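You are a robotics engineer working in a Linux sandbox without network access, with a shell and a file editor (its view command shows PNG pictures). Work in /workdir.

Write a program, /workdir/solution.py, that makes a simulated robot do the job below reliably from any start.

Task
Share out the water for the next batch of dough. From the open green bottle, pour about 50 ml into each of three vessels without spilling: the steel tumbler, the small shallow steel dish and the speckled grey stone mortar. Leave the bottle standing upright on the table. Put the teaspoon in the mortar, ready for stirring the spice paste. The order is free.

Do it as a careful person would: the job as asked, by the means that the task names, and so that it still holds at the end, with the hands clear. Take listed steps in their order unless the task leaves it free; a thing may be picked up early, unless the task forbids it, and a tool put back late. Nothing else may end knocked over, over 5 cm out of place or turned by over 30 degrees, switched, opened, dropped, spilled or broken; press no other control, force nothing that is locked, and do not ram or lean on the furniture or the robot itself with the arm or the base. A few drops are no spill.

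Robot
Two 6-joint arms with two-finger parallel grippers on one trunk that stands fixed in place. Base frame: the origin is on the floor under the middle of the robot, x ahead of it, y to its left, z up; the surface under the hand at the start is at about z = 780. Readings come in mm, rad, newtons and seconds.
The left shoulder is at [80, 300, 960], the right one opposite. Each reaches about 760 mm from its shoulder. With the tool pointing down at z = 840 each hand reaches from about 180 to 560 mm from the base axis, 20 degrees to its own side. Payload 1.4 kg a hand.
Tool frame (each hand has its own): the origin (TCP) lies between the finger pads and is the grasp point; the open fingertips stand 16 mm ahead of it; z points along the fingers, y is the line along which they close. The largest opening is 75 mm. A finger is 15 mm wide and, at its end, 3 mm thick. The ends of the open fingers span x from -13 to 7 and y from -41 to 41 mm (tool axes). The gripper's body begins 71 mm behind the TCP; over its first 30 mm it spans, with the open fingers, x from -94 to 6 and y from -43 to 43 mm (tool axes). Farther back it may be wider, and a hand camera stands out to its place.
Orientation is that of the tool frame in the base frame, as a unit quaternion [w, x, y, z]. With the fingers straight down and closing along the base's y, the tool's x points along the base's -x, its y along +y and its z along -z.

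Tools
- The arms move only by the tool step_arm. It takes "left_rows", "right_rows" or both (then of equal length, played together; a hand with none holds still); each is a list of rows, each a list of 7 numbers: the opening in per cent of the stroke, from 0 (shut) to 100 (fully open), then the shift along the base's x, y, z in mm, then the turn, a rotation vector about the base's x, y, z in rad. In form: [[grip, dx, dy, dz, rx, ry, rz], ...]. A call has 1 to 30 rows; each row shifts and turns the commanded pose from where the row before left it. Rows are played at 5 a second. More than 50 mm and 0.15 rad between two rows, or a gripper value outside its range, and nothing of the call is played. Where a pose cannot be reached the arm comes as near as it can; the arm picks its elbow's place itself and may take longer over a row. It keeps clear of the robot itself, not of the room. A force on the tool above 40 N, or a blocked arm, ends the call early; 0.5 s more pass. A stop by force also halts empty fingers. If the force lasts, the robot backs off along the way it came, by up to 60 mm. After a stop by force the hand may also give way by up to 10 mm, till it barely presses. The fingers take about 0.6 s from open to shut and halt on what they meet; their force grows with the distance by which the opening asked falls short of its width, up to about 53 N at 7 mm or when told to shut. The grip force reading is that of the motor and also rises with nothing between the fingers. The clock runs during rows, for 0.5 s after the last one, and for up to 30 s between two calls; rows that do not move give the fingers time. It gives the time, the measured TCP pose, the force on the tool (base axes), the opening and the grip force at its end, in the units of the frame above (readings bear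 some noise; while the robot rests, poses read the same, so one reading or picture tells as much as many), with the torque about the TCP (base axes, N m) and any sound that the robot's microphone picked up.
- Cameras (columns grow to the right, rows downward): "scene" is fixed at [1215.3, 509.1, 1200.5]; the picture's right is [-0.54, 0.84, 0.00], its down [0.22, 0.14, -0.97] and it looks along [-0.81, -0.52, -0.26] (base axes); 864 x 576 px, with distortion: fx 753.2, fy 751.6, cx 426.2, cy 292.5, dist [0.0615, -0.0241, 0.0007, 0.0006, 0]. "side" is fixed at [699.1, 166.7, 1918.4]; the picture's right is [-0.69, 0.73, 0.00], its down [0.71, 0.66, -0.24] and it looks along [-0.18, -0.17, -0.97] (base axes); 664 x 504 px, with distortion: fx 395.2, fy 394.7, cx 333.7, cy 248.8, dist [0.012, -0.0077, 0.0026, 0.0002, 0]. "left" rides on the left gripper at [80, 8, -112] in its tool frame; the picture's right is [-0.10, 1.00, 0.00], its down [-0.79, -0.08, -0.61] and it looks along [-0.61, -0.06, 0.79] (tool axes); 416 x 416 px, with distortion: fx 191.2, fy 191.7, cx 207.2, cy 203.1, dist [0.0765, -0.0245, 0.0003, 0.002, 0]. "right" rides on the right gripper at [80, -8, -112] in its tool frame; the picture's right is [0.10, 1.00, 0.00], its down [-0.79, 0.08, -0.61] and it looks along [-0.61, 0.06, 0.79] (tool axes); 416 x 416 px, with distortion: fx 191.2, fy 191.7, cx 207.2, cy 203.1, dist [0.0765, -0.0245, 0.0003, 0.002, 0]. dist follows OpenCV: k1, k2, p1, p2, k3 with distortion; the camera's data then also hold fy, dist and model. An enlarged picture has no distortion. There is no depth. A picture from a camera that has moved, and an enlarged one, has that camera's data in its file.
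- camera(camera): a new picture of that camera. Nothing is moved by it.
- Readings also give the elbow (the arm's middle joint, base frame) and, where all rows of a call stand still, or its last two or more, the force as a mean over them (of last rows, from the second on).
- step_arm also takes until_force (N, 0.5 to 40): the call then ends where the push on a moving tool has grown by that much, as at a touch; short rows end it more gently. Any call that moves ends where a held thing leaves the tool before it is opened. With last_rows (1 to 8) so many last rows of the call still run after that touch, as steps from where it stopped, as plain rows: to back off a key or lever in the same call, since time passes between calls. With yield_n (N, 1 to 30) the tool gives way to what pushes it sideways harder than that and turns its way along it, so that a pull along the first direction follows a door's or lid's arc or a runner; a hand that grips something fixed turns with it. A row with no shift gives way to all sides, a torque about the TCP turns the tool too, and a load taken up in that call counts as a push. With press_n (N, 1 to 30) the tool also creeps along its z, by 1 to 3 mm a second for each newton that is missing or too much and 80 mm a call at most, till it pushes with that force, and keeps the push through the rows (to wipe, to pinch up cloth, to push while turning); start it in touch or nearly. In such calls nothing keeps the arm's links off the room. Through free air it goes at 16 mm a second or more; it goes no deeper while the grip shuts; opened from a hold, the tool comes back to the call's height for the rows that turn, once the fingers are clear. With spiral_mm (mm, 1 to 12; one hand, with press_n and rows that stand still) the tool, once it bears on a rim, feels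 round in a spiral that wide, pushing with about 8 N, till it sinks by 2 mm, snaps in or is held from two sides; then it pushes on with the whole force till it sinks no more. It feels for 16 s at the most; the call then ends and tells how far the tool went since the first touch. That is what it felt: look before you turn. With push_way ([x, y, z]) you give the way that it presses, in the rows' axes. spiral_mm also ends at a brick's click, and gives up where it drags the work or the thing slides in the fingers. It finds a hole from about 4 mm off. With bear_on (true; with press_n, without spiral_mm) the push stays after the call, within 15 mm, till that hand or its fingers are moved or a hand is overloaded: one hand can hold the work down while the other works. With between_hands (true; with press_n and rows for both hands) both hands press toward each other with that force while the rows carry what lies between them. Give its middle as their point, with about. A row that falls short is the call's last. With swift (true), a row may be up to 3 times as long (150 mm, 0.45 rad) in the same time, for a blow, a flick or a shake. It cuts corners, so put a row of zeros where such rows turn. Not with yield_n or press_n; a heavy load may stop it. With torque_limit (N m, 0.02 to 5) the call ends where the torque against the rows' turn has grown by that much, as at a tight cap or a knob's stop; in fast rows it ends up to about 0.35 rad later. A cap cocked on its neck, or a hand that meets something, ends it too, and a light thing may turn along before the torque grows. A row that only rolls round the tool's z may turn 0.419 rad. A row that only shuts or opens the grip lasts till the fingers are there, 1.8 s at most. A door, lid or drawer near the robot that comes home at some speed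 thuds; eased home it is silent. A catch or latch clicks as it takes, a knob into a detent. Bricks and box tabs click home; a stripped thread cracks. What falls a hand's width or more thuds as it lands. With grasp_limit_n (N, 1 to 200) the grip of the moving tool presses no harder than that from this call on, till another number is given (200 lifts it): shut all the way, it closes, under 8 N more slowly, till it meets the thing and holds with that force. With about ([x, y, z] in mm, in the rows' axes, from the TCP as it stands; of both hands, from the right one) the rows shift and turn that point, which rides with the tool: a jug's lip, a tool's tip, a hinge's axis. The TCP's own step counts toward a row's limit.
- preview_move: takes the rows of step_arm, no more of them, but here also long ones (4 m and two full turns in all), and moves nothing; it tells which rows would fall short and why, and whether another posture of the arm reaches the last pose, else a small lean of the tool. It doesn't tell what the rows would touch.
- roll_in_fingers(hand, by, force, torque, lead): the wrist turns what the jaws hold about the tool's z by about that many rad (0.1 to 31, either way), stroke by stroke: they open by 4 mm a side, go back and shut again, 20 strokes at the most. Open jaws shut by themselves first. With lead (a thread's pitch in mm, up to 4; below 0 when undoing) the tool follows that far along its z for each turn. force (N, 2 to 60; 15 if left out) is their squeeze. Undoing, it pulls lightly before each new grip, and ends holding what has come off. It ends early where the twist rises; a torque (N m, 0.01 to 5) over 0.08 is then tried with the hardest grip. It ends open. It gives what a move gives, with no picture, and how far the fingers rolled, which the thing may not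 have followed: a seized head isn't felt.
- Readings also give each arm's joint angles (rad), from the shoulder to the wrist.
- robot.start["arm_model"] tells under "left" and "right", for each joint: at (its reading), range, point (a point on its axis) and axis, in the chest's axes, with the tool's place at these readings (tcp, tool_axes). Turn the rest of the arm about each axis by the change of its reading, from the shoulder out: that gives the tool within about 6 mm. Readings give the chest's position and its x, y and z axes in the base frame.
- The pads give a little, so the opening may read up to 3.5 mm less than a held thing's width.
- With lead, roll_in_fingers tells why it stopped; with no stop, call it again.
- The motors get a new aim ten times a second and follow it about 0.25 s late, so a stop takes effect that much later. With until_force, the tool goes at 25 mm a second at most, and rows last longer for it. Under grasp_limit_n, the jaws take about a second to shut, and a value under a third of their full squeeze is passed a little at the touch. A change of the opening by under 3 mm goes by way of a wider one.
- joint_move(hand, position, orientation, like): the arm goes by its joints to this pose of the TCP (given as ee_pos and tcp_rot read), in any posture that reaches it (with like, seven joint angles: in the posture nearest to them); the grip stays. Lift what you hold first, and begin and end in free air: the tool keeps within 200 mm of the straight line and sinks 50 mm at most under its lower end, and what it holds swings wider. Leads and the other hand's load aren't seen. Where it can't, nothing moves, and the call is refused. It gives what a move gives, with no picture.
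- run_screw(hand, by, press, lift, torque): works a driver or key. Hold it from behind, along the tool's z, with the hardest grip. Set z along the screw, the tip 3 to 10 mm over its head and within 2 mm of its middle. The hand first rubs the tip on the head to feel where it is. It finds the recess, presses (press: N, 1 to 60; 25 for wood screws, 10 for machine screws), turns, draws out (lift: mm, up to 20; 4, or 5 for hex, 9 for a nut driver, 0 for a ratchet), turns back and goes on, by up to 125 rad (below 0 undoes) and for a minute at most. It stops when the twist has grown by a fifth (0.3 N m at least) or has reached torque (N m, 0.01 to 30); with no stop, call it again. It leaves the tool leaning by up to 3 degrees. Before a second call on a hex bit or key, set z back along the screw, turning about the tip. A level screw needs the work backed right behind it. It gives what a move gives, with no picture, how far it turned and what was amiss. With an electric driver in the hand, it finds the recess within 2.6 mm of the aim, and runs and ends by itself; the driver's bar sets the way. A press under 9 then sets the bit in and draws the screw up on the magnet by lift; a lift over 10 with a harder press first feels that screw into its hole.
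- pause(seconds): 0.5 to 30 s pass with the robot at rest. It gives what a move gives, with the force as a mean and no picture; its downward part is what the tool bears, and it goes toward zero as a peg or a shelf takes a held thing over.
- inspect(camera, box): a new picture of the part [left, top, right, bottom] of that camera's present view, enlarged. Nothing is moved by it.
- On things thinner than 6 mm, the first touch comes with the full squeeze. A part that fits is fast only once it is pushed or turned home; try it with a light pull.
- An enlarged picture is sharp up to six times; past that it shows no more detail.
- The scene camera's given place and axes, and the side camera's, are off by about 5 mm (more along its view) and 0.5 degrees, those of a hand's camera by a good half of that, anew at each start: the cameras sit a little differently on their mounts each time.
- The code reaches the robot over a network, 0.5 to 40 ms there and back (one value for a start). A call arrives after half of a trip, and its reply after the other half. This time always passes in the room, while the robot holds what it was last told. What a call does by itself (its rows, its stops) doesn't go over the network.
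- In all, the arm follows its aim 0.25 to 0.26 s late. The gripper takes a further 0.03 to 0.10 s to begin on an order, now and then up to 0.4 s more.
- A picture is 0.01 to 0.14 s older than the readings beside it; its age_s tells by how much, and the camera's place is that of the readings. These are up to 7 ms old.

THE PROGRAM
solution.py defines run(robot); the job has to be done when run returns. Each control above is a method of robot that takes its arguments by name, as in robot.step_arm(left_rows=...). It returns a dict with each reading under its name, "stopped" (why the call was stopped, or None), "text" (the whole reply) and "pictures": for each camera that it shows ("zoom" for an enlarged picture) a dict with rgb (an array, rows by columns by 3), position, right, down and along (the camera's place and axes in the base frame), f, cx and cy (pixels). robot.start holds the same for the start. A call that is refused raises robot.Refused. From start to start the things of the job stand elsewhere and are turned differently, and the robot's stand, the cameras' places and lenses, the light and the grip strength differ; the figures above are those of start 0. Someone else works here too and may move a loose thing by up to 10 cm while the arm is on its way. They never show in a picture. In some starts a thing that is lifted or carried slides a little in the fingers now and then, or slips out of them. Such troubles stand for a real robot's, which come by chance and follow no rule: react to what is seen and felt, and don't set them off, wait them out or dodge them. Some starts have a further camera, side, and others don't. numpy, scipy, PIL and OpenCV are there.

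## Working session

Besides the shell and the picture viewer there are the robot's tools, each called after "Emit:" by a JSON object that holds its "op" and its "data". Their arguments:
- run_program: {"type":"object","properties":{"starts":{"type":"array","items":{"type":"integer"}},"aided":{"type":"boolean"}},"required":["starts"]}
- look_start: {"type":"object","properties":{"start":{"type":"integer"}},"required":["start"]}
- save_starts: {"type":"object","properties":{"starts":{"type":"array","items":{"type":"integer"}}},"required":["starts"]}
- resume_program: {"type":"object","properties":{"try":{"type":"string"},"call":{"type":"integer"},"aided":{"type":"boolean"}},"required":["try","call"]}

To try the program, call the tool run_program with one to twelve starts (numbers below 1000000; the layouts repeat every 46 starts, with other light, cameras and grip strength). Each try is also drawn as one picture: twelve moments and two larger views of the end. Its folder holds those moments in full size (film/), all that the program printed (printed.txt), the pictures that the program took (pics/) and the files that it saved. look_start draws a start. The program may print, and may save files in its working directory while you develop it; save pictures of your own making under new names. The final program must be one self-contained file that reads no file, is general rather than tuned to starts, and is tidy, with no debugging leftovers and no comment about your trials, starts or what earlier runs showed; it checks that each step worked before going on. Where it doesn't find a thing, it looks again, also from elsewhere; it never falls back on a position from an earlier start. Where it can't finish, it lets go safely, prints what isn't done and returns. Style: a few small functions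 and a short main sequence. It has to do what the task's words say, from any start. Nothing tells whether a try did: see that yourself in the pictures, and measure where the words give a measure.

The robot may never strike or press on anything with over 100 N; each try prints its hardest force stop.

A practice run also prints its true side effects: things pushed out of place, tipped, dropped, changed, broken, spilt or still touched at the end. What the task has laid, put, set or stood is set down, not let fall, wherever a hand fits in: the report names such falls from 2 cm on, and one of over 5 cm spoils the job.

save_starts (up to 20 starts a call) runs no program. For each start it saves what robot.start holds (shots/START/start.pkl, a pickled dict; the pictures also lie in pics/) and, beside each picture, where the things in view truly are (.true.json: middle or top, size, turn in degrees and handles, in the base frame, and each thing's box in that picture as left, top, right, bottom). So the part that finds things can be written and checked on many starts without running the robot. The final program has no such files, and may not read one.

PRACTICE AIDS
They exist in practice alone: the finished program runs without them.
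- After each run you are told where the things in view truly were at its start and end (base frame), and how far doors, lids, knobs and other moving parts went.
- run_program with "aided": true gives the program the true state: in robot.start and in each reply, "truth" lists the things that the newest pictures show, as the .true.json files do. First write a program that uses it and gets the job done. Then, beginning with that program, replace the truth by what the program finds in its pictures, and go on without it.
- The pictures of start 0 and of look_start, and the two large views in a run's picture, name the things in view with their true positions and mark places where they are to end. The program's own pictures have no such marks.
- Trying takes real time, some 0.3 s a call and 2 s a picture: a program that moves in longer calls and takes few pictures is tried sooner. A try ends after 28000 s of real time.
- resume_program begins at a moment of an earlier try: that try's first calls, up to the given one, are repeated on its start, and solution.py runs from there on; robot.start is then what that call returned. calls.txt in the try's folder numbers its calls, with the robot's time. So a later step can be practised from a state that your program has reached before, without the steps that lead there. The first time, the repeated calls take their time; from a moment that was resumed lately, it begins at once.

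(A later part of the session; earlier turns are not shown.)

```bash
cd /workdir && ls && ls dev && cat build.sh && wc -l src/* && cat src/a_geom* src/b_room*
```

```text
__pycache__
build.sh
dev
mont.py
pics
prof.py
runs
shots
solution.py
src
src_old1
src_old2
start0
summ.py
v
e1.py
e2.py
e3.py
e4.py
e5.py
e6.py
e7.py
ed.py
fake.py
fitted.pkl
grid.py
hook.py
kin.py
lib.py
opt_survey.py
replay.py
showmaps.py
showsv.py
stub.py
t_aim.py
t_cal0.py
t_cal1.py
t_cal2.py
t_clut.py
t_creep.py
t_dbg.py
t_disc.py
t_dose.py
t_dose2.py
t_dry.py
t_err.py
t_err2.py
t_exam.py
t_fill.py
t_fitall.py
t_geom.py
t_gpics.py
t_hand.py
t_held.py
t_inm.py
t_inm2.py
t_inm3.py
t_level0.py
t_level1.py
t_loc.py
t_mask.py
t_mort.py
t_mount.py
t_own.py
t_own2.py
t_plan.py
t_rect.py
t_shape.py
t_spoon.py
t_sv.py
t_sv2.py
t_tips.py
t_tips2.py
t_watch.py
truecams.pkl
util.py
cd /workdir; cat src/[a-z]_*.py "$@" > solution.py; python3 -m py_compile solution.py && wc -l solution.py
  151 src/a_geom.py
   44 src/b_room.py
  167 src/c_arm.py
  320 src/d_see.py
  236 src/e_know.py
  266 src/f_job.py
  234 src/g_spoon.py
 1418 total
"""Pour 50 ml from the green bottle into tumbler, dish and mortar, then put the teaspoon in the mortar.

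Lengths are in mm, angles in degrees, volumes in ml. A pose is a 4 x 4 matrix in the base frame; most
functions take whole arrays of poses, so that many candidates are judged at once.
"""
from copy import copy
from functools import partial

import cv2
import numpy as np
from numpy.linalg import inv, norm
from scipy import ndimage
from scipy.spatial import cKDTree
from scipy.spatial.transform import Rotation

TABLE = 780.0
RANDOM = np.random.default_rng(0)


class Trouble(Exception):
    """A step did not work as planned."""


# ---------------------------------------------------------------- geometry

def shift(x=0.0, y=0.0, z=0.0):
    vector = np.stack(np.broadcast_arrays(x, y, z), -1)
    pose = np.tile(np.eye(4), vector.shape[:-1] + (1, 1))
    pose[..., :3, 3] = vector
    return pose


def turn(axis, angle):
    i, j = {"x": (1, 2), "y": (2, 0), "z": (0, 1)}[axis]
    angle = np.radians(angle)
    pose = np.tile(np.eye(4), np.shape(angle) + (1, 1))
    pose[..., i, i] = pose[..., j, j] = np.cos(angle)
    pose[..., j, i], pose[..., i, j] = np.sin(angle), -np.sin(angle)
    return pose


def nudge(step):
    """The pose made of a shift and a rotation vector."""
    pose = shift(*step[:3])
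    pose[:3, :3] = Rotation.from_rotvec(step[3:], degrees=True).as_matrix()
    return pose


def place(pose, points):
    return np.asarray(points, float) @ np.swapaxes(pose[..., :3, :3], -1, -2) + pose[..., None, :3, 3]


def tilt(pose):
    return np.degrees(np.arccos(np.clip(pose[..., 2, 2], -1, 1)))


def bearing(y, x):
    return np.degrees(np.arctan2(y, x))


def unit(vector):
    return vector / np.maximum(norm(vector, axis=-1, keepdims=True), 1e-9)


def blend(corners, along):
    """Points on the broken line through corners (..., count, size); along counts its legs."""
    legs = np.clip(np.subtract.outer(along, np.arange(corners.shape[-2] - 1)), 0, 1)
    return corners[..., :1, :] + legs @ np.diff(corners, axis=-2)


def steps_between(poses):
    """Shifts and rotation vectors (rad) from each pose to the next."""
    turns = Rotation.from_matrix(poses[1:, :3, :3] @ np.swapaxes(poses[:-1, :3, :3], 1, 2))
    return np.hstack([np.diff(poses[:, :3, 3], axis=0), turns.as_rotvec()])


def step_sizes(steps):
    return np.maximum(norm(steps[:, :3], axis=1), 300 * norm(steps[:, 3:], axis=1))


def combinations(*axes):
    return [grid.ravel() for grid in np.meshgrid(*axes, indexing="ij")]


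# ---------------------------------------------------------------- the robot's build

UPPER_ARM, FOREARM, WRIST, TOOL = 264.0, 252.3, 74.0, shift(44.1, 0, 166.4)
CHEST = shift(60, 0, 960)
JOINT_RANGE = np.array([[-110, 110], [-65, 118], [8, 161], [-74, 101.7], [-88, 88], [-118, 118]])
ARM_BALLS = {0: [(0, 0, 190, 50), (0, 0, 264, 52)],
             1: [(0, 0, z, 44) for z in (60, 125, 190, 250)],
             2: [(0, 0, 35, 45), (0, 0, 74, 45), (-66, 0, 72, 42)]}
HAND_BALLS = [(-44, 0, -140, 38), (-44, 0, -100, 36), (88, 0, -122, 19), (45, 0, -122, 12)] + [
    (x, y, -64, 24) for x in (-18, -72) for y in (-20, 20)]
FINGER_BALLS = np.array([(-12, 16, -48, 22), (-50, 10, -46, 18), (-83, 8, -48, 14), (-16, 6, -14, 19), (-1, 2, 7, 9)])


def link_poses(seat, joints):
    """Poses of upper arm, forearm, wrist and tool for an arm that sits at this pose."""
    swing, shoulder, elbow, pitch, yaw, roll = np.moveaxis(joints, -1, 0)
    upper = seat @ turn("z", swing) @ shift(20) @ turn("y", shoulder)
    fore = upper @ shift(z=UPPER_ARM) @ turn("y", elbow)
    wrist = fore @ shift(z=FOREARM) @ turn("y", pitch)
    return upper, fore, wrist, wrist @ shift(z=WRIST) @ turn("x", yaw) @ turn("z", roll) @ TOOL


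def solve_joints(seat, tool):
    """Inverse kinematics; a pose out of reach gives a negative elbow angle."""
    hand = inv(seat) @ tool @ inv(TOOL)
    swing = bearing(hand[..., 1, 3], hand[..., 0, 3])
    hand = turn("z", -swing) @ hand
    pitch = (bearing(hand[..., 0, 2], hand[..., 2, 2]) + 60) % 360 - 60
    out = hand[..., 0, 3] - 20 - WRIST * np.sin(np.radians(pitch))
    up = hand[..., 2, 3] - WRIST * np.cos(np.radians(pitch))
    cosine = (out ** 2 + up ** 2 - UPPER_ARM ** 2 - FOREARM ** 2) / (2 * UPPER_ARM * FOREARM)
    elbow = np.arccos(np.clip(cosine, -1, 1)) - np.maximum(cosine - 1, 0)
    shoulder = bearing(out, up) - bearing(FOREARM * np.sin(elbow), UPPER_ARM + FOREARM * np.cos(elbow))
    yaw = -np.degrees(np.arcsin(np.clip(hand[..., 1, 2], -1, 1)))
    elbow = np.degrees(elbow)
    return np.stack([swing, shoulder, elbow, pitch - shoulder - elbow, yaw, bearing(hand[..., 1, 0], hand[..., 1, 1])], -1)


def joint_margin(joints):
    return np.minimum(joints - JOINT_RANGE[:, 0], JOINT_RANGE[:, 1] - joints).min(-1)


def place_balls(pose, balls):
    balls = np.array(balls, float).reshape(-1, 4)
    centres = place(pose, balls[:, :3])
    return np.concatenate([centres, np.broadcast_to(balls[:, 3:], centres.shape[:-1] + (1,))], -1)


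class Errors:
    """How far the robot's own figures are off, six numbers to a part, as learnt from the pictures so far.
    spread is a root of their covariance; it never shrinks to nothing, since they change with the posture."""

    DOUBTS = {"chest": (10, 6, 2, 0.3, 0.7, 0.2), "scene": (4, 4, 6, 0.4, 0.4, 0.4)}
    for side in ("left", "right"):
        DOUBTS.update({side + " seat": (1, 1, 1, 0.1, 0.1, 0.1), side + " joints": (0.2, 0.3, 0.3, 2.5, 2, 2),
                       side + " camera": (1.2, 1.2, 1.2, 0.3, 0.3, 0.3)})

    def __init__(self):
        self.spread = np.diag(np.ravel(list(self.DOUBTS.values())))
        self.values = np.zeros(len(self.spread))

    def __getitem__(self, part):
        return self.values.reshape(-1, 6)[list(self.DOUBTS).index(part)]

    def narrow(self, share):
        drift = [np.multiply(doubt, 0.1 if "joints" in part else 0.03) for part, doubt in self.DOUBTS.items()]
        self.spread = np.linalg.cholesky(self.spread @ share @ self.spread.T + np.diag(np.ravel(drift) ** 2))

# ---------------------------------------------------------------- free space

CELL = 4.0
GRID_X, GRID_Y = np.meshgrid(np.arange(-200, 1000, CELL), np.arange(-800, 800, CELL), indexing="ij")
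ROOMY = 40.0


def cell_of(x, y):
    return (np.clip(np.rint((x - GRID_X[0, 0]) / CELL), 0, GRID_X.shape[0] - 1).astype(int),
            np.clip(np.rint((y - GRID_Y[0, 0]) / CELL), 0, GRID_X.shape[1] - 1).astype(int))


def block(footprint, top):
    """An obstacle: the distance from its footprint on the grid, and the height of its top."""
    return ndimage.distance_transform_edt(~footprint) * CELL if footprint.any() else GRID_X * 0 + 1e3, top


def disc(x, y, radius):
    return np.hypot(GRID_X - x, GRID_Y - y) <= radius


def fixed_blocks():
    return {"table": block(GRID_X > -1e3, TABLE),
            "trunk": block((np.abs(GRID_X - 60) < 122) & (np.abs(GRID_Y) < 425), 852),
            "pole": block(disc(-25, 0, 34), 2000),
            "shoulders": block(disc(70, 300, 50) | disc(70, -300, 50), 1000)}


def clearance(blocks, balls):
    """The least gap between each set of balls and the obstacles."""
    cell = cell_of(balls[..., 0], balls[..., 1])
    gaps = [np.hypot(distance[cell], np.maximum(balls[..., 2] - top, 0)) for distance, top in blocks.values()]
    return (np.min(gaps, 0) - balls[..., 3]).min(-1)


def gap_between(balls, others):
    others = others.reshape(-1, 4)
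    distance, nearest = cKDTree(others[:, :3]).query(balls[..., :3])
    return (distance - others[nearest, 3] - balls[..., 3]).min(-1)


def without(blocks, *names):
    return {name: value for name, value in blocks.items() if name not in names}
```

```bash
cd /workdir && cat src/c_arm* src/d_see*
```

```text
# ---------------------------------------------------------------- moving an arm

BOTTLE_BALLS = [(0, 0, z, 38) for z in range(28, 200, 33)] + [(0, 0, 214, 28), (0, 0, 244, 19)]
SPOON_BALLS = [(5, 0, 7, 20), (-40, 0, 7, 12), (-75, 0, 5, 8), (-110, 0, 3, 8)]
SAG = np.array([2, 3, 3, 6, 4, 4])


def camera_pose(picture):
    pose = np.eye(4)
    pose[:3] = np.transpose([picture[key] for key in ("right", "down", "along", "position")])
    return pose


class Arm:
    """One arm. Joint angles are as the motors read them, poses as they truly are; bias makes up for the sag of
    the soft joints. bottle and spoon are the poses of these in the tool frame while they are held, and span is the
    opening at which the fingers took the bottle."""

    def __init__(self, robot, name, errors):
        self.robot, self.name, self.errors, self.side = robot, name, errors, 1 if name == "left" else -1
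        self.reading, self.grip, self.bottle, self.spoon, self.span = robot.start, 100, None, None, 0
        self.drawn_seat, self.bias = CHEST @ shift(y=300 * self.side), np.zeros(6)
        self.command = self.goal = self.joints
        self.mount = inv(self.tool) @ camera_pose(robot.start["pictures"][name])

    @property
    def joints(self):
        w, x, y, z = self.reading[self.name + "_tcp_rot"]
        pose = shift(*self.reading[self.name + "_ee_pos"])
        pose[:3, :3] = Rotation.from_quat([x, y, z, w]).as_matrix()
        return solve_joints(self.drawn_seat, pose)

    @property
    def seat(self):
        return CHEST @ nudge(self.errors["chest"]) @ shift(y=300 * self.side) @ nudge(self.errors[self.name + " seat"])

    @property
    def tool(self):
        return self.tools(self.joints)

    @property
    def opening(self):
        return self.reading[self.name + "_opening"]

    @property
    def loaded(self):
        return self.bottle is not None or self.spoon is not None

    @property
    def slipped(self):
        return self.bottle is not None and self.opening < self.span - 8

    def links(self, joints):
        return link_poses(self.seat, joints + self.errors[self.name + " joints"])

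    def tools(self, joints):
        return self.links(joints)[3]

    def camera(self, joints):
        return self.tools(joints) @ self.mount @ nudge(self.errors[self.name + " camera"])

    def joints_for(self, tools):
        return solve_joints(self.seat, tools) - self.errors[self.name + " joints"]

    def mirrored(self, joints):
        """The joint position that matches one given for the right arm."""
        return np.array(joints, float) * [-self.side, 1, 1, 1, -self.side, -self.side]

    def balls(self, joints, load=(), opening=75.0):
        """Balls (x, y, z, radius) that cover the arm, its hand and a load given in the tool frame."""
        links, finger = self.links(joints), FINGER_BALLS + [0, opening / 2, 0, 0]
        parts = [place_balls(links[k], balls) for k, balls in ARM_BALLS.items()]
        return np.concatenate(parts + [place_balls(links[3], [*HAND_BALLS, *finger, *finger * [1, -1, 1, 1], *load])], -2)

    def loaded_balls(self, joints):
        return self.balls(joints, [ball for pose, balls in ((self.bottle, BOTTLE_BALLS), (self.spoon, SPOON_BALLS))
                                   if pose is not None for ball in place_balls(pose, balls)])

    def ease(self, tools, blocks, load=(), opening=75.0):
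        """How freely each path of tool poses (..., steps, 4, 4) can be followed: its least clearance,
        with a degree of room in the joints counted as 3 mm."""
        joints = self.joints_for(tools)
        result = np.minimum(3 * joint_margin(joints).min(-1), ROOMY)
        reached = result > 0
        if reached.any():
            gaps = clearance(blocks, self.balls(joints[reached], load, opening)).min(-1)
            result[reached] = np.minimum(result[reached], gaps)
        return result

    def play(self, steps, **options):
        rows = [[self.grip, *step] for step in np.asarray(steps, float).tolist()]
        self.reading = self.robot.step_arm(**{self.name + "_rows": rows}, **options)
        if self.reading["stopped"]:
            self.command = self.goal = self.joints
            raise Trouble(f"the {self.name} arm was stopped ({self.reading['stopped']})")
        if self.slipped:
            raise Trouble("the bottle has slipped")

    def wait(self, seconds):
        self.reading = self.robot.pause(seconds=seconds)

    def jaws(self, grip, **options):
        self.grip = grip
        self.play(np.zeros((3, 6)), **options)

    def follow(self, path, speed=150):
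        """Go through joint positions at an even speed (mm a second)."""
        def steps_at(marks):
            return steps_between(link_poses(self.drawn_seat, blend(corners, marks))[3])

        corners = np.vstack([self.command, np.clip(path + self.bias, *JOINT_RANGE.T)])
        along = np.linspace(0, len(path), 300)
        way = np.cumsum([0, *step_sizes(steps_at(along)) + 1e-6])
        steps = steps_at(np.interp(np.linspace(0, way[-1], int(5 * way[-1] / speed) + 2), way, along))
        self.command, self.goal = corners[-1], path[-1]
        for first in range(0, len(steps), 30):
            self.play(steps[first:first + 30])

    def move(self, *tools, speed=150):
        """Take the tool along straight lines through the given poses."""
        poses = np.array([self.tools(self.goal), *tools])
        parts = np.linspace(0, 1, 7)[1:]
        path = [shift(*start[:3, 3]) @ nudge(part * np.r_[step[:3], np.degrees(step[3:])]) @ shift(*-start[:3, 3]) @ start
                for start, step in zip(poses, steps_between(poses)) for part in parts]
        self.follow(self.joints_for(np.array(path)), speed)

    def settle(self, within=4.0):
        """Correct the bias till the readings agree with the goal."""
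        for _ in range(4):
            if step_sizes(steps_between(np.array([self.tool, self.tools(self.goal)])))[0] < within:
                return
            self.bias = np.clip(self.bias + 0.8 * (self.goal - self.joints), -SAG, SAG)
            self.follow(self.goal[None], 80)

    def relax(self):
        """Stay in place and stop bearing or pressing."""
        self.bias = np.zeros(6)
        self.follow(self.joints[None], 60)

    def room(self, joints, blocks, others):
        balls = self.loaded_balls(joints)
        room = np.minimum(clearance(blocks, balls), gap_between(balls, others))
        if self.bottle is not None:
            room = np.minimum(room, 4 * (84 - tilt(self.tools(joints) @ self.bottle)))
        return room

    def travel(self, goal, blocks, others, risk):
        """Go to a joint position by a short way that keeps off the obstacles and spills nothing. risk tells how
        much worse it is to carry something at some points than at others."""
        best = blend(np.array([self.goal, goal]), np.linspace(0, 1, 4))
        for spread in (0, 30, 30, 15, 8):
            ways = np.tile(best, (150 if spread else 1, 1, 1))
            ways[1:, 1:3] += spread * RANDOM.normal(size=(len(ways) - 1, 2, 6)) * RANDOM.random((len(ways) - 1, 1, 1))
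            ways[1:, 1:3] = np.clip(ways[1:, 1:3], JOINT_RANGE[:, 0] + 3, JOINT_RANGE[:, 1] - 3)
            paths = blend(ways, np.linspace(0, 3, 40))
            rooms = self.room(paths, blocks, others)
            strides = norm(np.diff(paths, axis=1) * [2, 2, 1.5, 1, 1, 0.7], axis=-1)
            tolls = 1 + (np.maximum(55 - rooms, 0) / 10) ** 2 + self.loaded * risk(self.tools(paths)[..., :3, 3])
            index = (strides * tolls[:, 1:]).sum(-1).argmin()
            best, room = ways[index], rooms[index]
            if room.min() > 50 and not self.loaded:
                break
        if room.min() < min(15, room[0], max(room[-1], 0)) - 5:
            raise Trouble(f"no free way for the {self.name} arm")
        self.follow(best[1:], 195 if self.bottle is None else 160)

# ---------------------------------------------------------------- pictures and outlines

RING = np.array([(np.cos(angle), np.sin(angle), 0) for angle in np.arange(8) * np.pi / 4])


def ramp(value, zero, one):
    return np.clip((value - zero) / (one - zero), 0, 1)


def blur(image, sigma):
    return cv2.GaussianBlur(image, (0, 0), sigma)


def sample(image, pixels):
    flat = np.clip(pixels, -9, 9999).astype(np.float32).reshape(-1, pixels.shape[-2], 2)
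    return cv2.remap(image, flat, None, cv2.INTER_LINEAR).reshape(pixels.shape[:-1] + image.shape[2:])


def colours(rgb):
    """Brightness, redness and yellowness, on a log scale so that shadows change the first alone."""
    red, green, blue = np.moveaxis(np.log(blur(rgb.astype(np.float32), 0.6) + 6), -1, 0)
    return green, red - green, green - blue


def cloth_tint(rgb):
    light, red, yellow = colours(rgb)
    cloth = (yellow > 0.4) & (np.abs(red - 0.06) < 0.12) & (light > 4.7)
    return (float(np.median(red[cloth])), float(np.median(yellow[cloth]))) if cloth.sum() > 500 else (0.06, 0.6)


class View:
    """A picture with its camera and with maps of its edges and of the stuff that it shows.
    pixel is the size of the finest detail that counts; anchor gives the camera's pose by the errors as they are
    known; arm is the arm that carries the camera, if any."""

    def __init__(self, picture, tint, pixel, anchor, arm):
        self.pose, self.anchor, self.arm, self.pixel = anchor(), anchor, arm, pixel
        self.f, self.centre = picture["f"], np.array([picture["cx"], picture["cy"]])
        self.doubt = (1, 1, 1, 0.25, 0.25, 0.25) if arm else (0.5, 0.5, 0.5, 0.03, 0.03, 0.03)
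        light, red, yellow = colours(picture["rgb"])
        red, yellow = red - tint[0], yellow - tint[1]
        mixed = picture["rgb"].astype(np.float32) @ np.float32([[0, 2.5, 0], [1, -2.5, 1.5], [0, 0, -1.5]])
        self.image = blur(mixed, 0.6) / (blur(mixed[..., :1], 5 * pixel)[..., None] + 15)
        grain = ndimage.median_filter(np.abs(light - blur(light, 2 * pixel)), 7)
        self.stuff = {"cloth": ramp(yellow, -0.45, -0.25) * ramp(np.abs(red - 0.02), 0.16, 0.08) * ramp(light, 3.9, 4.2),
                      "green": ramp(red, -0.05, -0.16) * ramp(yellow, -0.45, -0.28),
                      "steel": ramp(yellow, -0.22, -0.4),
                      "stone": ramp(yellow, 0, -0.25) * ramp(grain, 0.015, 0.05)}
        down, right = np.gradient(blur(self.image, 0.7 * pixel) * pixel, axis=(0, 1))
        tensor = np.dstack([(right ** 2 - down ** 2).sum(-1), (2 * right * down).sum(-1)])
        self.edges = blur(tensor / ((right ** 2 + down ** 2).sum(-1, keepdims=True) + 0.04 ** 2), 0.6 * pixel)
        self.clear = np.ones_like(light)
        if arm:
            self.clear[max(0, int(self.centre[1] + 0.27 * self.f)):] = 0

    def hide(self, balls):
        """Leave out what these balls cover."""
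        depths = place(inv(self.pose), balls[:, :3])[:, 2]
        for pixel, radius, depth in zip(self.project(balls[:, :3]), balls[:, 3], depths):
            if depth > radius + 20:
                cv2.circle(self.clear, np.rint(pixel).astype(int).tolist(), int(radius * self.f / depth), 0, -1)

    def project(self, points):
        local = place(inv(self.pose), points)
        return self.centre + self.f * local[..., :2] / np.maximum(local[..., 2:], 1.0)

    def edge_across(self, pixels, directions):
        """1 where a clear edge runs across the direction, -1 where it runs along it."""
        (x, y), (straight, diagonal) = np.moveaxis(unit(directions), -1, 0), np.moveaxis(sample(self.edges, pixels), -1, 0)
        return straight * (x * x - y * y) + diagonal * 2 * x * y


def find_mount(views, mount):
    """Where a hand's camera truly sits, from the outline of the open fingers in its pictures."""
    finger = np.array([(6, 49, -22), (6, 45.4, -12), (6, 41, 12), (6, 39, 15), (-2, 37.5, 13), (-10, 37.5, 4.5), (-20, 37.5, -14)])
    outline = blend(finger, np.arange(0, 6, 0.2)) * np.array([[[1, 1, 1]], [[1, -1, 1]]])
    for step in (1.6, 0.4):
        mounts = shift(*combinations(*[step * np.arange(-5, 6)] * 3)) @ mount
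        local = place(inv(mounts)[:, None], outline)
        rays = local[..., :2] / local[..., 2:]
        along = np.gradient(rays, axis=-2)
        mount = mounts[sum(view.edge_across(view.centre + view.f * rays, along) for view in views).sum((1, 2)).argmin()]
    return mount


class Thing:
    """Something that is known by its outline and by the stuff that fills it."""

    pose, anchor = None, None

    def picture_of(self, view, poses, points, normals):
        """Pixels of outline points, and their outward normals in the picture in pixels to the mm."""
        local = inv(view.pose) @ poses
        seen = place(local, points)
        scale = view.f / np.maximum(seen[..., 2:], 1.0)
        return view.centre + scale * seen[..., :2], unit(normals @ np.swapaxes(local[..., :2, :3], -1, -2)) * scale

    def likeness(self, view, poses):
        """How well a picture bears out the thing at each pose: near 1 for a full, clear match."""
        _, pixels, normals, shown = self.outline(view, poses)
        weight = shown * sample(view.clear, pixels)
        sharp = (weight * view.edge_across(pixels, normals)).sum(-1)
        sharp /= np.maximum(weight.sum(-1), np.maximum(0.7 * shown.sum(-1), 0.45 * shown.shape[-1]))
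        deep, inside, beside, outside = (sample(view.stuff[self.stuff], pixels + out * normals)
                                         for out in (-self.filled[:, None], -self.filled[:, None] / 2, 2, 6))
        weight = weight * (self.filled > 0)
        contrast = (weight * ((deep + inside) / 2 - 0.35 * (beside + outside))).sum(-1) / np.maximum(weight.sum(-1), 8)
        return np.maximum(sharp, 0) * np.clip(0.3 + contrast, 0, 1) + 0.1 * contrast

    def edge_offsets(self, view, pixels, normals, reach):
        """How far out from each outline point (mm) the picture's edge lies, and how distinct it is."""
        steps = np.linspace(-reach, reach, 25)
        line = pixels[:, None] + steps[:, None] * normals[:, None]
        across, wide = unit(normals)[:, None] * 0.7 * view.pixel, 3 * normals[:, None]
        change = norm(sample(view.image, line + across) - sample(view.image, line - across), axis=-1)
        contrast = sample(view.stuff[self.stuff], line - wide) - sample(view.stuff[self.stuff], line + wide)
        score = change * (0.4 + np.maximum(contrast, 0)) * np.exp(-0.7 * (steps / reach) ** 2) * sample(view.clear, line + wide)
        return steps[score.argmax(1)], ramp(score.max(1), 0.01, 0.08)


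class Vessel(Thing):
    """A round thing with a profile of (height, radius). Steel shows its whole rim, and is grey inside that alone."""

    yaws, doubt = np.zeros(1), (60, 60, 0, 0, 0, 0)

    def __init__(self, stuff, profile):
        heights, radii = np.transpose(profile).astype(float)
        self.stuff, self.height, self.radius = stuff, heights[-1], radii.max()
        side = np.arange(heights[0] + 5, self.height - 2, 9.0)
        foot, rim = (np.arange(0, 2 * np.pi, 9 / radius) for radius in radii[[0, -1]])
        part = np.repeat([0, 1, 2, 3], [len(side), len(side), len(foot), len(rim)])
        self.flank, self.foot, self.bright = np.choose(part, [1, -1, 0, 0]), part == 2, (part == 3) & (stuff == "steel")
        self.filled = 13.0 * (self.bright | (stuff != "steel"))
        self.z = np.r_[side, side, foot * 0 + heights[0], rim * 0 + self.height]
        self.angle, self.r = np.r_[side * 0, side * 0, foot, rim], np.interp(self.z, heights, radii)
        low, high = np.maximum(self.z - 3, heights[0]), np.minimum(self.z + 3, self.height)
        self.slope = (np.interp(high, heights, radii) - np.interp(low, heights, radii)) / (high - low)
        top = np.array([0, 0, self.height])
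        self.core = top * np.linspace(0.1, 0.9, 8)[:, None] if stuff == "green" else top + 0.6 * self.radius * RING

    def outline(self, view, poses):
        """Points of the outline in the thing's frame, their pixels and normals, and which of them show."""
        eye = (inv(poses) @ view.pose)[..., None, :3, 3]
        graze = (self.r - self.slope * (self.z - eye[..., 2])) / np.maximum(np.hypot(eye[..., 0], eye[..., 1]), 1)
        offset = self.angle + self.flank * np.arccos(np.clip(graze, -1, 1))
        angle = np.arctan2(eye[..., 1], eye[..., 0]) + offset
        cos, sin, side = np.cos(angle), np.sin(angle), self.flank != 0
        points = np.stack([self.r * cos, self.r * sin, self.z + 0 * cos], -1)
        along = np.stack([np.where(side, self.slope * cos, -sin), np.where(side, self.slope * sin, cos), side + 0 * cos], -1)
        normals = np.cross(along, points - eye)
        middle = np.where(self.bright, self.height, self.height / 2)[:, None] * [0, 0, 1]
        normals *= np.sign((normals * (points - middle)).sum(-1, keepdims=True))
        crease = (np.cos(offset) > graze) != (self.foot == (eye[..., 2] < self.z))
        return (points, *self.picture_of(view, poses, points, normals), np.where(side, np.abs(graze) < 0.97, crease | self.bright))

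    def block(self):
        return block(disc(*self.pose[:2, 3], self.radius), TABLE + self.height)


class Spoon(Thing):
    """The teaspoon; its origin is under the middle of its bowl, and x runs from the handle to the tip."""

    stuff, height, radius, core = "steel", 14.0, 23.0, 7 * RING + [0, 0, 9]
    yaws, doubt = np.arange(0, 360, 6), (60, 60, 0, 0, 0, 20)

    def __init__(self):
        angle = np.radians(np.linspace(-150, 150, 15))
        bowl = np.c_[23 * np.cos(angle), 14.3 * np.sin(angle), 9 + 0 * angle]
        x = np.linspace(-114, -28, 12)
        handle = np.c_[x, np.interp(x, [-114, -100, -50], [4, 4.5, 2.5]), np.interp(x, [-100, -66, -32], [3, 7, 13])]
        rim = np.vstack([handle * [1, -1, 1], bowl, handle[::-1]])
        self.points, self.along = rim, np.gradient(rim, axis=0)
        self.filled = np.clip(np.abs(rim[:, 1]), 2, 9)

    def outline(self, view, poses):
        sight = self.points - (inv(poses) @ view.pose)[..., None, :3, 3]
        pixels, normals = self.picture_of(view, poses, self.points, np.cross(sight, self.along))
        return self.points, pixels, normals, np.ones(pixels.shape[:-1], bool)

    def likeness(self, view, poses):
        _, pixels, normals, _ = self.outline(view, poses)
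        on_cloth = sample(view.stuff["cloth"] * view.clear + 1 - view.clear, pixels + 9 * normals).mean(-1)
        return super().likeness(view, poses) * ramp(on_cloth, 0.4, 0.8)

    def trace(self, view, poses, up_to=np.inf):
        """How much of the outline, from the handle's end up to some x, shows as a lone edge against any background."""
        _, pixels, normals, _ = self.outline(view, poses)
        lone = view.edge_across(pixels, normals) - np.maximum(view.edge_across(pixels + 8 * normals, normals), 0)
        return (sample(view.clear, pixels) * lone)[..., self.points[:, 0] < up_to].mean(-1)

    def block(self):
        return block(np.any([disc(*point[:2], 12) for point in place(self.pose, np.linspace([12, 0, 0], [-108, 0, 0], 12))], 0), TABLE + 14)


def make_things():
    return {"bottle": Vessel("green", [(2, 33.3), (10, 35.8), (43, 35.7), (73, 35), (103, 34.3), (133, 35), (173, 36),
                                       (193, 34), (203, 31), (213, 27), (223, 21.6), (233, 16.3), (236, 15.9), (253.5, 15.9)]),
            "tumbler": Vessel("steel", [(1, 27.6), (85, 33), (94, 35.3)]),
            "dish": Vessel("steel", [(1, 40), (24, 47.5), (30, 50.3)]),
            "mortar": Vessel("stone", [(2, 43.5), (10, 42.5), (25, 51.5), (40, 60), (55, 63.2), (87.5, 65)]),
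            "spoon": Spoon()}


def twist(before, after):
    """The small motion between two poses, as a shift of the base origin and a rotation vector."""
    change = after @ inv(before)
    return np.r_[change[:3, 3], Rotation.from_matrix(change[:3, :3]).as_rotvec()]


def adjust(errors, sightings, learn=True, reach=4.5):
    """Fit the poses of things and cameras, and to learn also the robot's errors, to the edges in the pictures.
    sightings holds (view, thing, the thing's rough pose as that view shows it). A body with an anchor hangs on it."""
    bodies = list({id(body): body for sighting in sightings for body in sighting[:2]}.values())
    known, shared = errors.values, len(errors.values)
    given, count = [body.pose for body in bodies], shared + 6 * len(bodies)
    hung = [inv(body.anchor()) @ body.pose if body.anchor else np.eye(4) for body in bodies]

    def poses_at(values):
        errors.values = known + learn * errors.spread @ values[:shared]
        return [(body.anchor() if body.anchor else pose) @ nudge(own * body.doubt) @ local
                for body, pose, local, own in zip(bodies, given, hung, values[shared:].reshape(-1, 6))]

    levers = [[100 * twist(*pair) for pair in zip(given, poses_at(step))] for step in np.eye(count) / 100]
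    levers, values = dict(zip(bodies, np.transpose(levers, (1, 2, 0)))), np.zeros(count)
    for stage, search in enumerate((reach, reach, reach / 2, 2.5)):
        matches = []
        for view, thing, rough in sightings:
            points, pixels, normals, shown = thing.outline(view, thing.pose if stage else rough)
            offsets, distinct = thing.edge_offsets(view, pixels, normals, search)
            matches.append((view, thing, points, pixels + offsets[:, None] * normals, normals, shown * distinct))
        for tolerance in (1.5, 1.5, 1.0) if stage else (30, 10, 4, 2):
            matrix, vector = np.eye(count), -values
            for view, thing, points, targets, normals, weight in matches:
                points = place(thing.pose, points)
                pixels, scale = view.project(points), norm(normals, axis=1) + 1e-9
                miss = ((targets - pixels) * normals).sum(1) / scale ** 2
                plane = np.c_[normals, -((pixels - view.centre) * normals).sum(1) / view.f] @ view.pose[:3, :3].T / scale[:, None]
                rows = np.c_[plane, np.cross(points, plane)] @ (levers[thing] - levers[view])
                noise = np.hypot(0.8, view.pixel * 0.7 / scale)
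                weight = weight / (noise ** 2 + (miss / tolerance) ** 2) / 3
                matrix, vector = matrix + (rows.T * weight) @ rows, vector + (rows.T * weight) @ miss
            values = values + np.linalg.solve(matrix, vector)
            for body, pose in zip(bodies, poses_at(values)):
                body.pose = pose
    if learn:
        errors.narrow(inv(matrix)[:shared, :shared])


def sight_angle(view, points, point):
    eye = view.pose[:3, 3]
    return np.degrees(norm(unit(points - eye) - unit(point - eye), axis=-1))


def candidates(view, thing, spots):
    """The best few poses, on the given spots of the table, for a thing in one picture: (likeness, pose)."""
    inside, outside = (sample(view.stuff[thing.stuff] * view.clear, view.project(spots[:, None] + offsets)).mean(-1)
                       for offsets in (thing.core, thing.core.mean(0) + 1.4 * thing.radius * RING))
    promise = inside - 0.7 * outside
    count = np.clip(np.count_nonzero(promise > 0.08), 1, max(1200 // len(thing.yaws), 70))
    poses = (shift(*spots[np.argsort(-promise)[:count]].T)[:, None] @ turn("z", thing.yaws)).reshape(-1, 4, 4)
    scores, found = thing.likeness(view, poses), []
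    while len(found) < 4 and scores.max() > 0.15:
        x, y, yaw = combinations(range(-6, 7, 2), range(-6, 7, 2), (-4, -2, 0, 2, 4) if thing.doubt[5] else [0])
        near = poses[scores.argmax()] @ shift(x, y) @ turn("z", yaw)
        fine = thing.likeness(view, near)
        found.append((fine.max(), near[fine.argmax()]))
        scores[norm(poses[:, :3, 3] - near[len(near) // 2, :3, 3], axis=1) < 14 * len(found) ** 2] = 0
    return found


def locate(views, thing, spots, slack):
    """Put a thing on the spot that most views agree on, a hand's camera within slack degrees.
    Returns its sightings; thing.votes tells how sure that is."""
    middle, votes, choices = thing.core.mean(0), np.zeros(len(spots)), []
    for view in views:
        found = candidates(view, thing, spots)
        if found:
            misses = np.array([sight_angle(view, spots + middle, pose[:3, 3] + middle) for _, pose in found])
            support = np.array([[score ** 2] for score, _ in found]) * np.exp(-0.5 * (misses / (slack if view.arm else 1.5)) ** 2)
            votes += support.max(0)
            choices.append((view, found, support))
    best = votes.argmax()
    ranked = sorted(((support[:, best].max(), view, found[support[:, best].argmax()][1]) for view, found, support in choices), key=lambda c: -c[0])
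    sightings = [(view, thing, pose) for support, view, pose in ranked if support > 0.06]
    thing.votes = votes[best]
    if sightings:
        thing.pose = sightings[0][2]
    return [sighting for sighting in sightings if sighting[2][:3, 0] @ thing.pose[:3, 0] > 0.9]


def count_on_grid(views, masks, height):
    """For each grid cell, in how many views the point at this height above it falls on the mask."""
    cells = np.dstack([GRID_X, GRID_Y, GRID_X * 0 + TABLE + height])
    return sum(sample(mask, view.project(cells)) > 0.5 for view, mask in zip(views, masks))


def hull_of(pixels, shape):
    return cv2.fillConvexPoly(np.zeros(shape, np.float32), cv2.convexHull(np.clip(pixels, -9999, 9999).astype(np.int32)), 1)


def map_table(views, things):
    """Where on the grid the table is, where its bare cloth was seen, and what else is on it as layers of obstacles.
    A point is taken if two views show something unknown there and none sees the cloth through it."""
    cloth = [cv2.erode(view.stuff["cloth"] * view.clear, np.ones((3, 3))) for view in views]
    bare = count_on_grid(views, cloth, 0)
    table = hull_of(np.argwhere(ndimage.binary_opening(bare > 1, iterations=5))[:, ::-1], GRID_X.shape) > 0
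    inner, unknown = ndimage.binary_erosion(table, iterations=3), []
    for view in views:
        points = np.c_[GRID_X[inner], GRID_Y[inner], np.full(inner.sum(), TABLE)][::7]
        mask = hull_of(view.project(points[place(inv(view.pose), points)[:, 2] > 30]), view.clear.shape)
        for thing in things:
            _, pixels, normals, shown = thing.outline(view, thing.pose)
            mask *= 1 - hull_of((pixels + 6 * normals)[shown], mask.shape)
        unknown.append(mask * view.clear * (1 - view.stuff["cloth"]))
    blocks = {}
    for height, top in zip((8, 26, 44, 62, 80), (22, 40, 58, 76, 105)):
        taken = inner & (count_on_grid(views, cloth, height) == 0) & (count_on_grid(views, unknown, height) > 1)
        blocks[f"clutter up to {top}"] = block(ndimage.binary_opening(taken, iterations=2), TABLE + top)
    return table, table & ndimage.binary_closing(bare > 0, iterations=2), blocks
```

```bash
cd /workdir && cat src/e_know*
```

```text
# ---------------------------------------------------------------- what the robot knows of its workplace

PARK = (-35, -25, 75, 70, 0, 0)
LOOKOUTS = np.array([(-10, -25, 68, 97, 0, 0), (15, -40, 82, 96, -10, 0), (50, -23, 69, 96, -5, -108), (-20, -18, 70, 96, 5, -95)])
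SURE = 0.55


def table_spots(step):
    """Points of the table's plane within the arms' reach."""
    x, y = combinations(np.arange(200, 900, step), np.arange(-640, 641, step))
    return np.c_[x, y, np.full(len(x), TABLE)][np.hypot(x - 60, np.abs(y) - 300) < 830]


def sight_line(eye, target):
    """Balls along each line of sight, ending short of the target."""
    points = blend(np.stack(np.broadcast_arrays(eye, target - 15 * unit(target - eye)), -2), np.linspace(0.1, 1, 16))
    return np.concatenate([points, np.zeros(points.shape[:-1] + (1,))], -1)


def best_slide(grip, score):
    """The pose in the tool frame that scores best, of those that a thing can slide to between the flat pads."""
    best = np.zeros(3)
    for spread in (0.3, 1, 1, 0.5, 0.2, 0.1):
        slides = np.vstack([best, best + spread * RANDOM.normal(size=(250, 3)) * [14, 7, 7]])
        grips = shift(slides[:, 0], 0, slides[:, 1]) @ turn("y", slides[:, 2]) @ grip
        index = (score(grips) - 0.004 * norm(slides, axis=1)).argmax()
        best = slides[index]
    return grips[index]


class Kitchen:
    def __init__(self, robot):
        pictures = robot.start["pictures"]
        self.robot, self.errors, self.things = robot, Errors(), make_things()
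        self.arms = Arm(robot, "right", self.errors), Arm(robot, "left", self.errors)
        self.lenses = {name: (picture["f"], np.array([picture["cx"], picture["cy"]]), np.array(picture["rgb"].shape[1::-1]))
                       for name, picture in pictures.items()}
        self.tints = {name: cloth_tint(picture["rgb"]) for name, picture in pictures.items()}
        self.bare, self.inland = None, GRID_X * 0
        self.fixtures = {**fixed_blocks(), "unknown": block(GRID_X > 200, 1040)}
        self.standing, self.done, self.water, self.targets, self.leads = set(), set(), None, {}, {}

    def scene(self):
        return camera_pose(self.robot.start["pictures"]["scene"]) @ nudge(self.errors["scene"])

    def other(self, arm):
        return self.arms[arm is self.arms[0]]

    def blocks(self, *leave_out):
        return without({**self.fixtures, **{name: self.things[name].block() for name in self.standing}}, *leave_out)

    def free_spots(self, step, radius, *leave_out):
        """Spots of bare cloth with room for something round, and how much room is to spare."""
        spots, blocks = table_spots(step), {**self.blocks(*leave_out), "table": block(~self.bare, TABLE)}
        spare = clearance(blocks, place_balls(shift(*spots.T), [(0, 0, 0, radius)]))
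        usable = (spare > 20) & (np.abs(spots[:, 1]) < 480)
        return spots[usable], spare[usable]

    def risk(self, points):
        """How bad a fall from each point would be: worse from high up, and near or beyond the table's edge."""
        edge = self.inland[cell_of(points[..., 0], points[..., 1])]
        return np.maximum(points[..., 2] - TABLE, 0) / 40 + np.maximum(130 - edge, 0) / 15

    def go(self, arm, joints):
        other = self.other(arm)
        if np.abs(joints - arm.goal).max() > 3:
            arm.travel(joints, self.blocks(), other.loaded_balls(other.joints), self.risk)

    def go_to(self, arm, tool):
        self.go(arm, arm.joints_for(tool))

    def park(self, arm):
        self.go(arm, arm.mirrored(PARK))

    def go_both(self, arm, joints, other_joints):
        """Move both arms, one after the other, in an order that keeps them apart."""
        other = self.other(arm)
        way, other_way = (each.loaded_balls(np.linspace(each.goal, goal, 9)) for each, goal in ((arm, joints), (other, other_joints)))
        first, last = (min(gap_between(way, other_way[k]).min(), gap_between(other_way, way[-1 - k]).min()) for k in (0, -1))
        if max(first, last) < 15:
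            self.park(other)
        elif last > first:
            self.go(other, other_joints)
        self.go(arm, joints)
        self.go(other, other_joints)

    def picture(self, arm, middle=None, radius=None, detail=1.3):
        """A view from an arm's camera or the scene camera: all it sees, or a ball of the room, enlarged.
        The list is empty if the ball is out of sight."""
        name, anchor = (arm.name, partial(arm.camera, arm.joints)) if arm else ("scene", self.scene)
        f, centre, size = self.lenses[name]
        box, depth = [0, 0, *size], 500
        if middle is not None:
            x, y, depth = place(inv(anchor()), [middle])[0]
            depth = max(depth, 60)
            pixel, half = centre + f * np.array([x, y]) / depth, f * radius / depth
            box = np.r_[np.clip(pixel - half, 0, size), np.clip(pixel + half, 0, size)]
            if (box[2:] - box[:2]).min() < half / 2:
                return []
        picture = self.robot.inspect(camera=name, box=[int(edge) for edge in box])["pictures"]["zoom"]
        view = View(picture, self.tints[name], max(1, detail * picture["f"] / depth) if middle is not None else 1 if arm else 1.3, anchor, arm)
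        for each in self.arms:
            if each is not arm or arm.bottle is None:
                view.hide(each.balls(each.joints, opening=each.opening) + [0, 0, 0, 4 * (each is arm)])
        return [view]

    def look_round(self, jitter):
        views = []
        for arm in self.arms:
            if arm.loaded:
                continue
            self.park(self.other(arm))
            own = []
            for joints in LOOKOUTS + jitter * RANDOM.normal(size=LOOKOUTS.shape) * [2, 0.3, 0, 0, 1, 2]:
                self.go(arm, arm.mirrored(np.clip(joints, JOINT_RANGE[:, 0] + 3, JOINT_RANGE[:, 1] - 3)))
                own += self.picture(arm)
            if self.bare is None:
                arm.mount = find_mount(own, arm.mount)
            views += own
        self.park(self.arms[1])
        return views + self.picture(None)

    def need(self, *names):
        """Make sure that the places of these things are known."""
        if not self.standing >= set(names):
            self.survey(set(names))
        if not self.standing >= set(names):
            raise Trouble("cannot find the " + " and the ".join(set(names) - self.standing))

    def survey(self, needed):
        """Find the things, the robot's errors, and whatever else is on the table."""
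        vessels = ["tumbler", "dish", "mortar"] + ["bottle"] * all(arm.bottle is None for arm in self.arms)
        views, spots, spread = [], table_spots(6), self.errors.spread
        for jitter in (0, 8, 8):
            views = [view for view in views if view.arm] + self.look_round(jitter)
            for slack in (4, 1.5):
                for view in views:
                    view.pose = view.anchor()
                sightings = {name: locate(views, self.things[name], spots, slack) for name in vessels + ["spoon"] * (slack < 4)}
                self.standing = {name for name in sightings if self.things[name].votes > SURE}
                self.errors.spread = spread
                adjust(self.errors, [sighting for name in sorted(self.standing) for sighting in sightings[name]])
            if self.standing >= needed:
                break
        table, self.bare, clutter = map_table(views, [self.things[name] for name in self.standing])
        self.inland = block(~table, TABLE)[0] - block(table, TABLE)[0]
        self.fixtures = {**fixed_blocks(), **clutter}

    def watch(self, arm, tools, marks, wish, *leave_out):
        """Bring an arm to the first of the tool poses that it is to work through, and the other arm's camera to
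        near a wished place, where it is out of the way and sees most of the marks."""
        watcher, work, target = self.other(arm), arm.joints_for(tools), marks.mean(0)
        eyes = wish + 200 * RANDOM.normal(size=(5000, 3)) * RANDOM.random((5000, 1))
        x, y, z = (target - eyes).T
        aims = turn("z", bearing(y, x)) @ turn("y", bearing(np.hypot(x, y), z)) @ turn("z", RANDOM.uniform(-180, 180, len(x)))
        joints = watcher.joints_for(shift(*eyes.T) @ aims @ turn("y", 9) @ shift(*-watcher.mount[:3, 3]))
        reached = joint_margin(joints) > 4
        if not reached.any():
            raise Trouble(f"the {watcher.name} camera cannot be aimed")
        eyes, joints, lines = eyes[reached], joints[reached], sight_line(eyes[reached, None], marks)
        room = watcher.room(joints, self.blocks(), arm.loaded_balls(work))
        hidden = np.minimum(clearance(self.blocks("table", *leave_out), lines), gap_between(lines, arm.loaded_balls(work[-3:]))) < 1
        in_view = gap_between(watcher.balls(joints), sight_line(self.scene()[:3, 3], target)) < 50
        cost = norm(eyes - wish, axis=1) + 15 * np.maximum(60 - room, 0) + 600 * hidden.mean(1) + 120 * in_view
        self.go_both(arm, work[0], joints[(cost + 0.3 * np.abs(joints - watcher.goal).sum(1)).argmin()])

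    def outlook(self, arm, name):
        """Marks round a vessel's rim and foot, and a place for the other arm's camera while this arm works there."""
        vessel = self.things[name]
        marks = vessel.radius * np.vstack([RING + [0, 0, vessel.height / vessel.radius], 0.7 * RING[::2]])
        return place(vessel.pose, marks), np.array([470, -arm.side * max(300 - arm.side * vessel.pose[1, 3], 130), 1120])

    def watch_vessel(self, arm, tools, name):
        self.watch(arm, tools, *self.outlook(arm, name), name)

    def blindness(self, arm, name, balls):
        """How much of a vessel these balls hide from the scene camera and the watching one, most if from both."""
        marks, eye = self.outlook(arm, name)
        hidden = (gap_between(sight_line(np.array([self.scene()[:3, 3], eye])[:, None], marks), balls) < 1).mean(1)
        return hidden.mean() + hidden.min()

    def pictures(self, arms, points, margin, detail=1.3):
        """Enlarged views of these points, from the scene camera and from the arms' cameras."""
        middle = (points.min(0) + points.max(0)) / 2
        radius = norm(points - middle, axis=1).max() + margin
        return [view for arm in (None, *arms) for view in self.picture(arm, middle, radius, detail)]

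    def find_again(self, name, views):
        """Sightings of a thing near where it last stood; none if the views leave doubt."""
        thing, spots = self.things[name], table_spots(6)
        before = thing.pose
        close = place(before, np.c_[tuple(combinations(range(-12, 13, 2), range(-12, 13, 2), [0]))])
        sightings = locate(views, thing, np.vstack([close, spots[norm(spots - before[:3, 3], axis=1) < 140]]), 1.5)
        if thing.votes < SURE / 4:
            thing.pose = before
            return []
        return sightings

    def lose(self, name):
        """Give up a thing's place, and keep wide of it till it has been found again."""
        thing = self.things[name]
        self.standing.discard(name)
        self.fixtures[name + " somewhere"] = block(disc(*thing.pose[:2, 3], thing.radius + 100), TABLE + thing.height)
        raise Trouble(f"the {name} is not where it was")

    def examine(self, arm, name):
        """Look at a standing thing with an arm's camera, and bring both into agreement. Returns how far off it stood."""
        thing = self.things[name]
        before = thing.pose
        adjust(self.errors, self.find_again(name, self.pictures([arm], place(before, thing.core), 140)) or self.lose(name))
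        return norm((thing.pose - before)[:3, 3])

    def examine_grip(self, arm, vessel=None, learn=False):
        """Find how the bottle now sits in the fingers, and where a vessel under it stands."""
        def score(grips):
            return sum((1 + 2 * (view.arm is arm)) * bottle.likeness(view, arm.tool @ grips) for view in views)

        bottle = self.things["bottle"]
        points = place(arm.tool @ arm.bottle, bottle.core)
        if vessel:
            points = np.vstack([points, place(self.things[vessel].pose, self.things[vessel].core)])
        views = self.picture(arm) + self.pictures([self.other(arm)], points, 70)
        grip = best_slide(arm.bottle, score)
        if score(grip) < 1.8:
            grip = max(grip, *(best_slide(arm.bottle @ shift(z=-drop), score) for drop in (35, 70, 105)), key=score)
        held = copy(bottle)
        held.pose, held.anchor, held.doubt = arm.tool @ grip, lambda: arm.tool, (8, 0, 4, 0, 5, 0)
        sightings = [(view, held, held.pose) for view in views if bottle.likeness(view, held.pose) > 0.15]
        if score(grip) < 1 or len(sightings) < (2 if vessel else 1):
            raise Trouble("the bottle is not to be seen in the hand")
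        if vessel:
            sightings += self.find_again(vessel, views[1:]) or self.lose(vessel)
        adjust(self.errors, sightings, learn)
        arm.bottle = inv(arm.tool) @ held.pose
```

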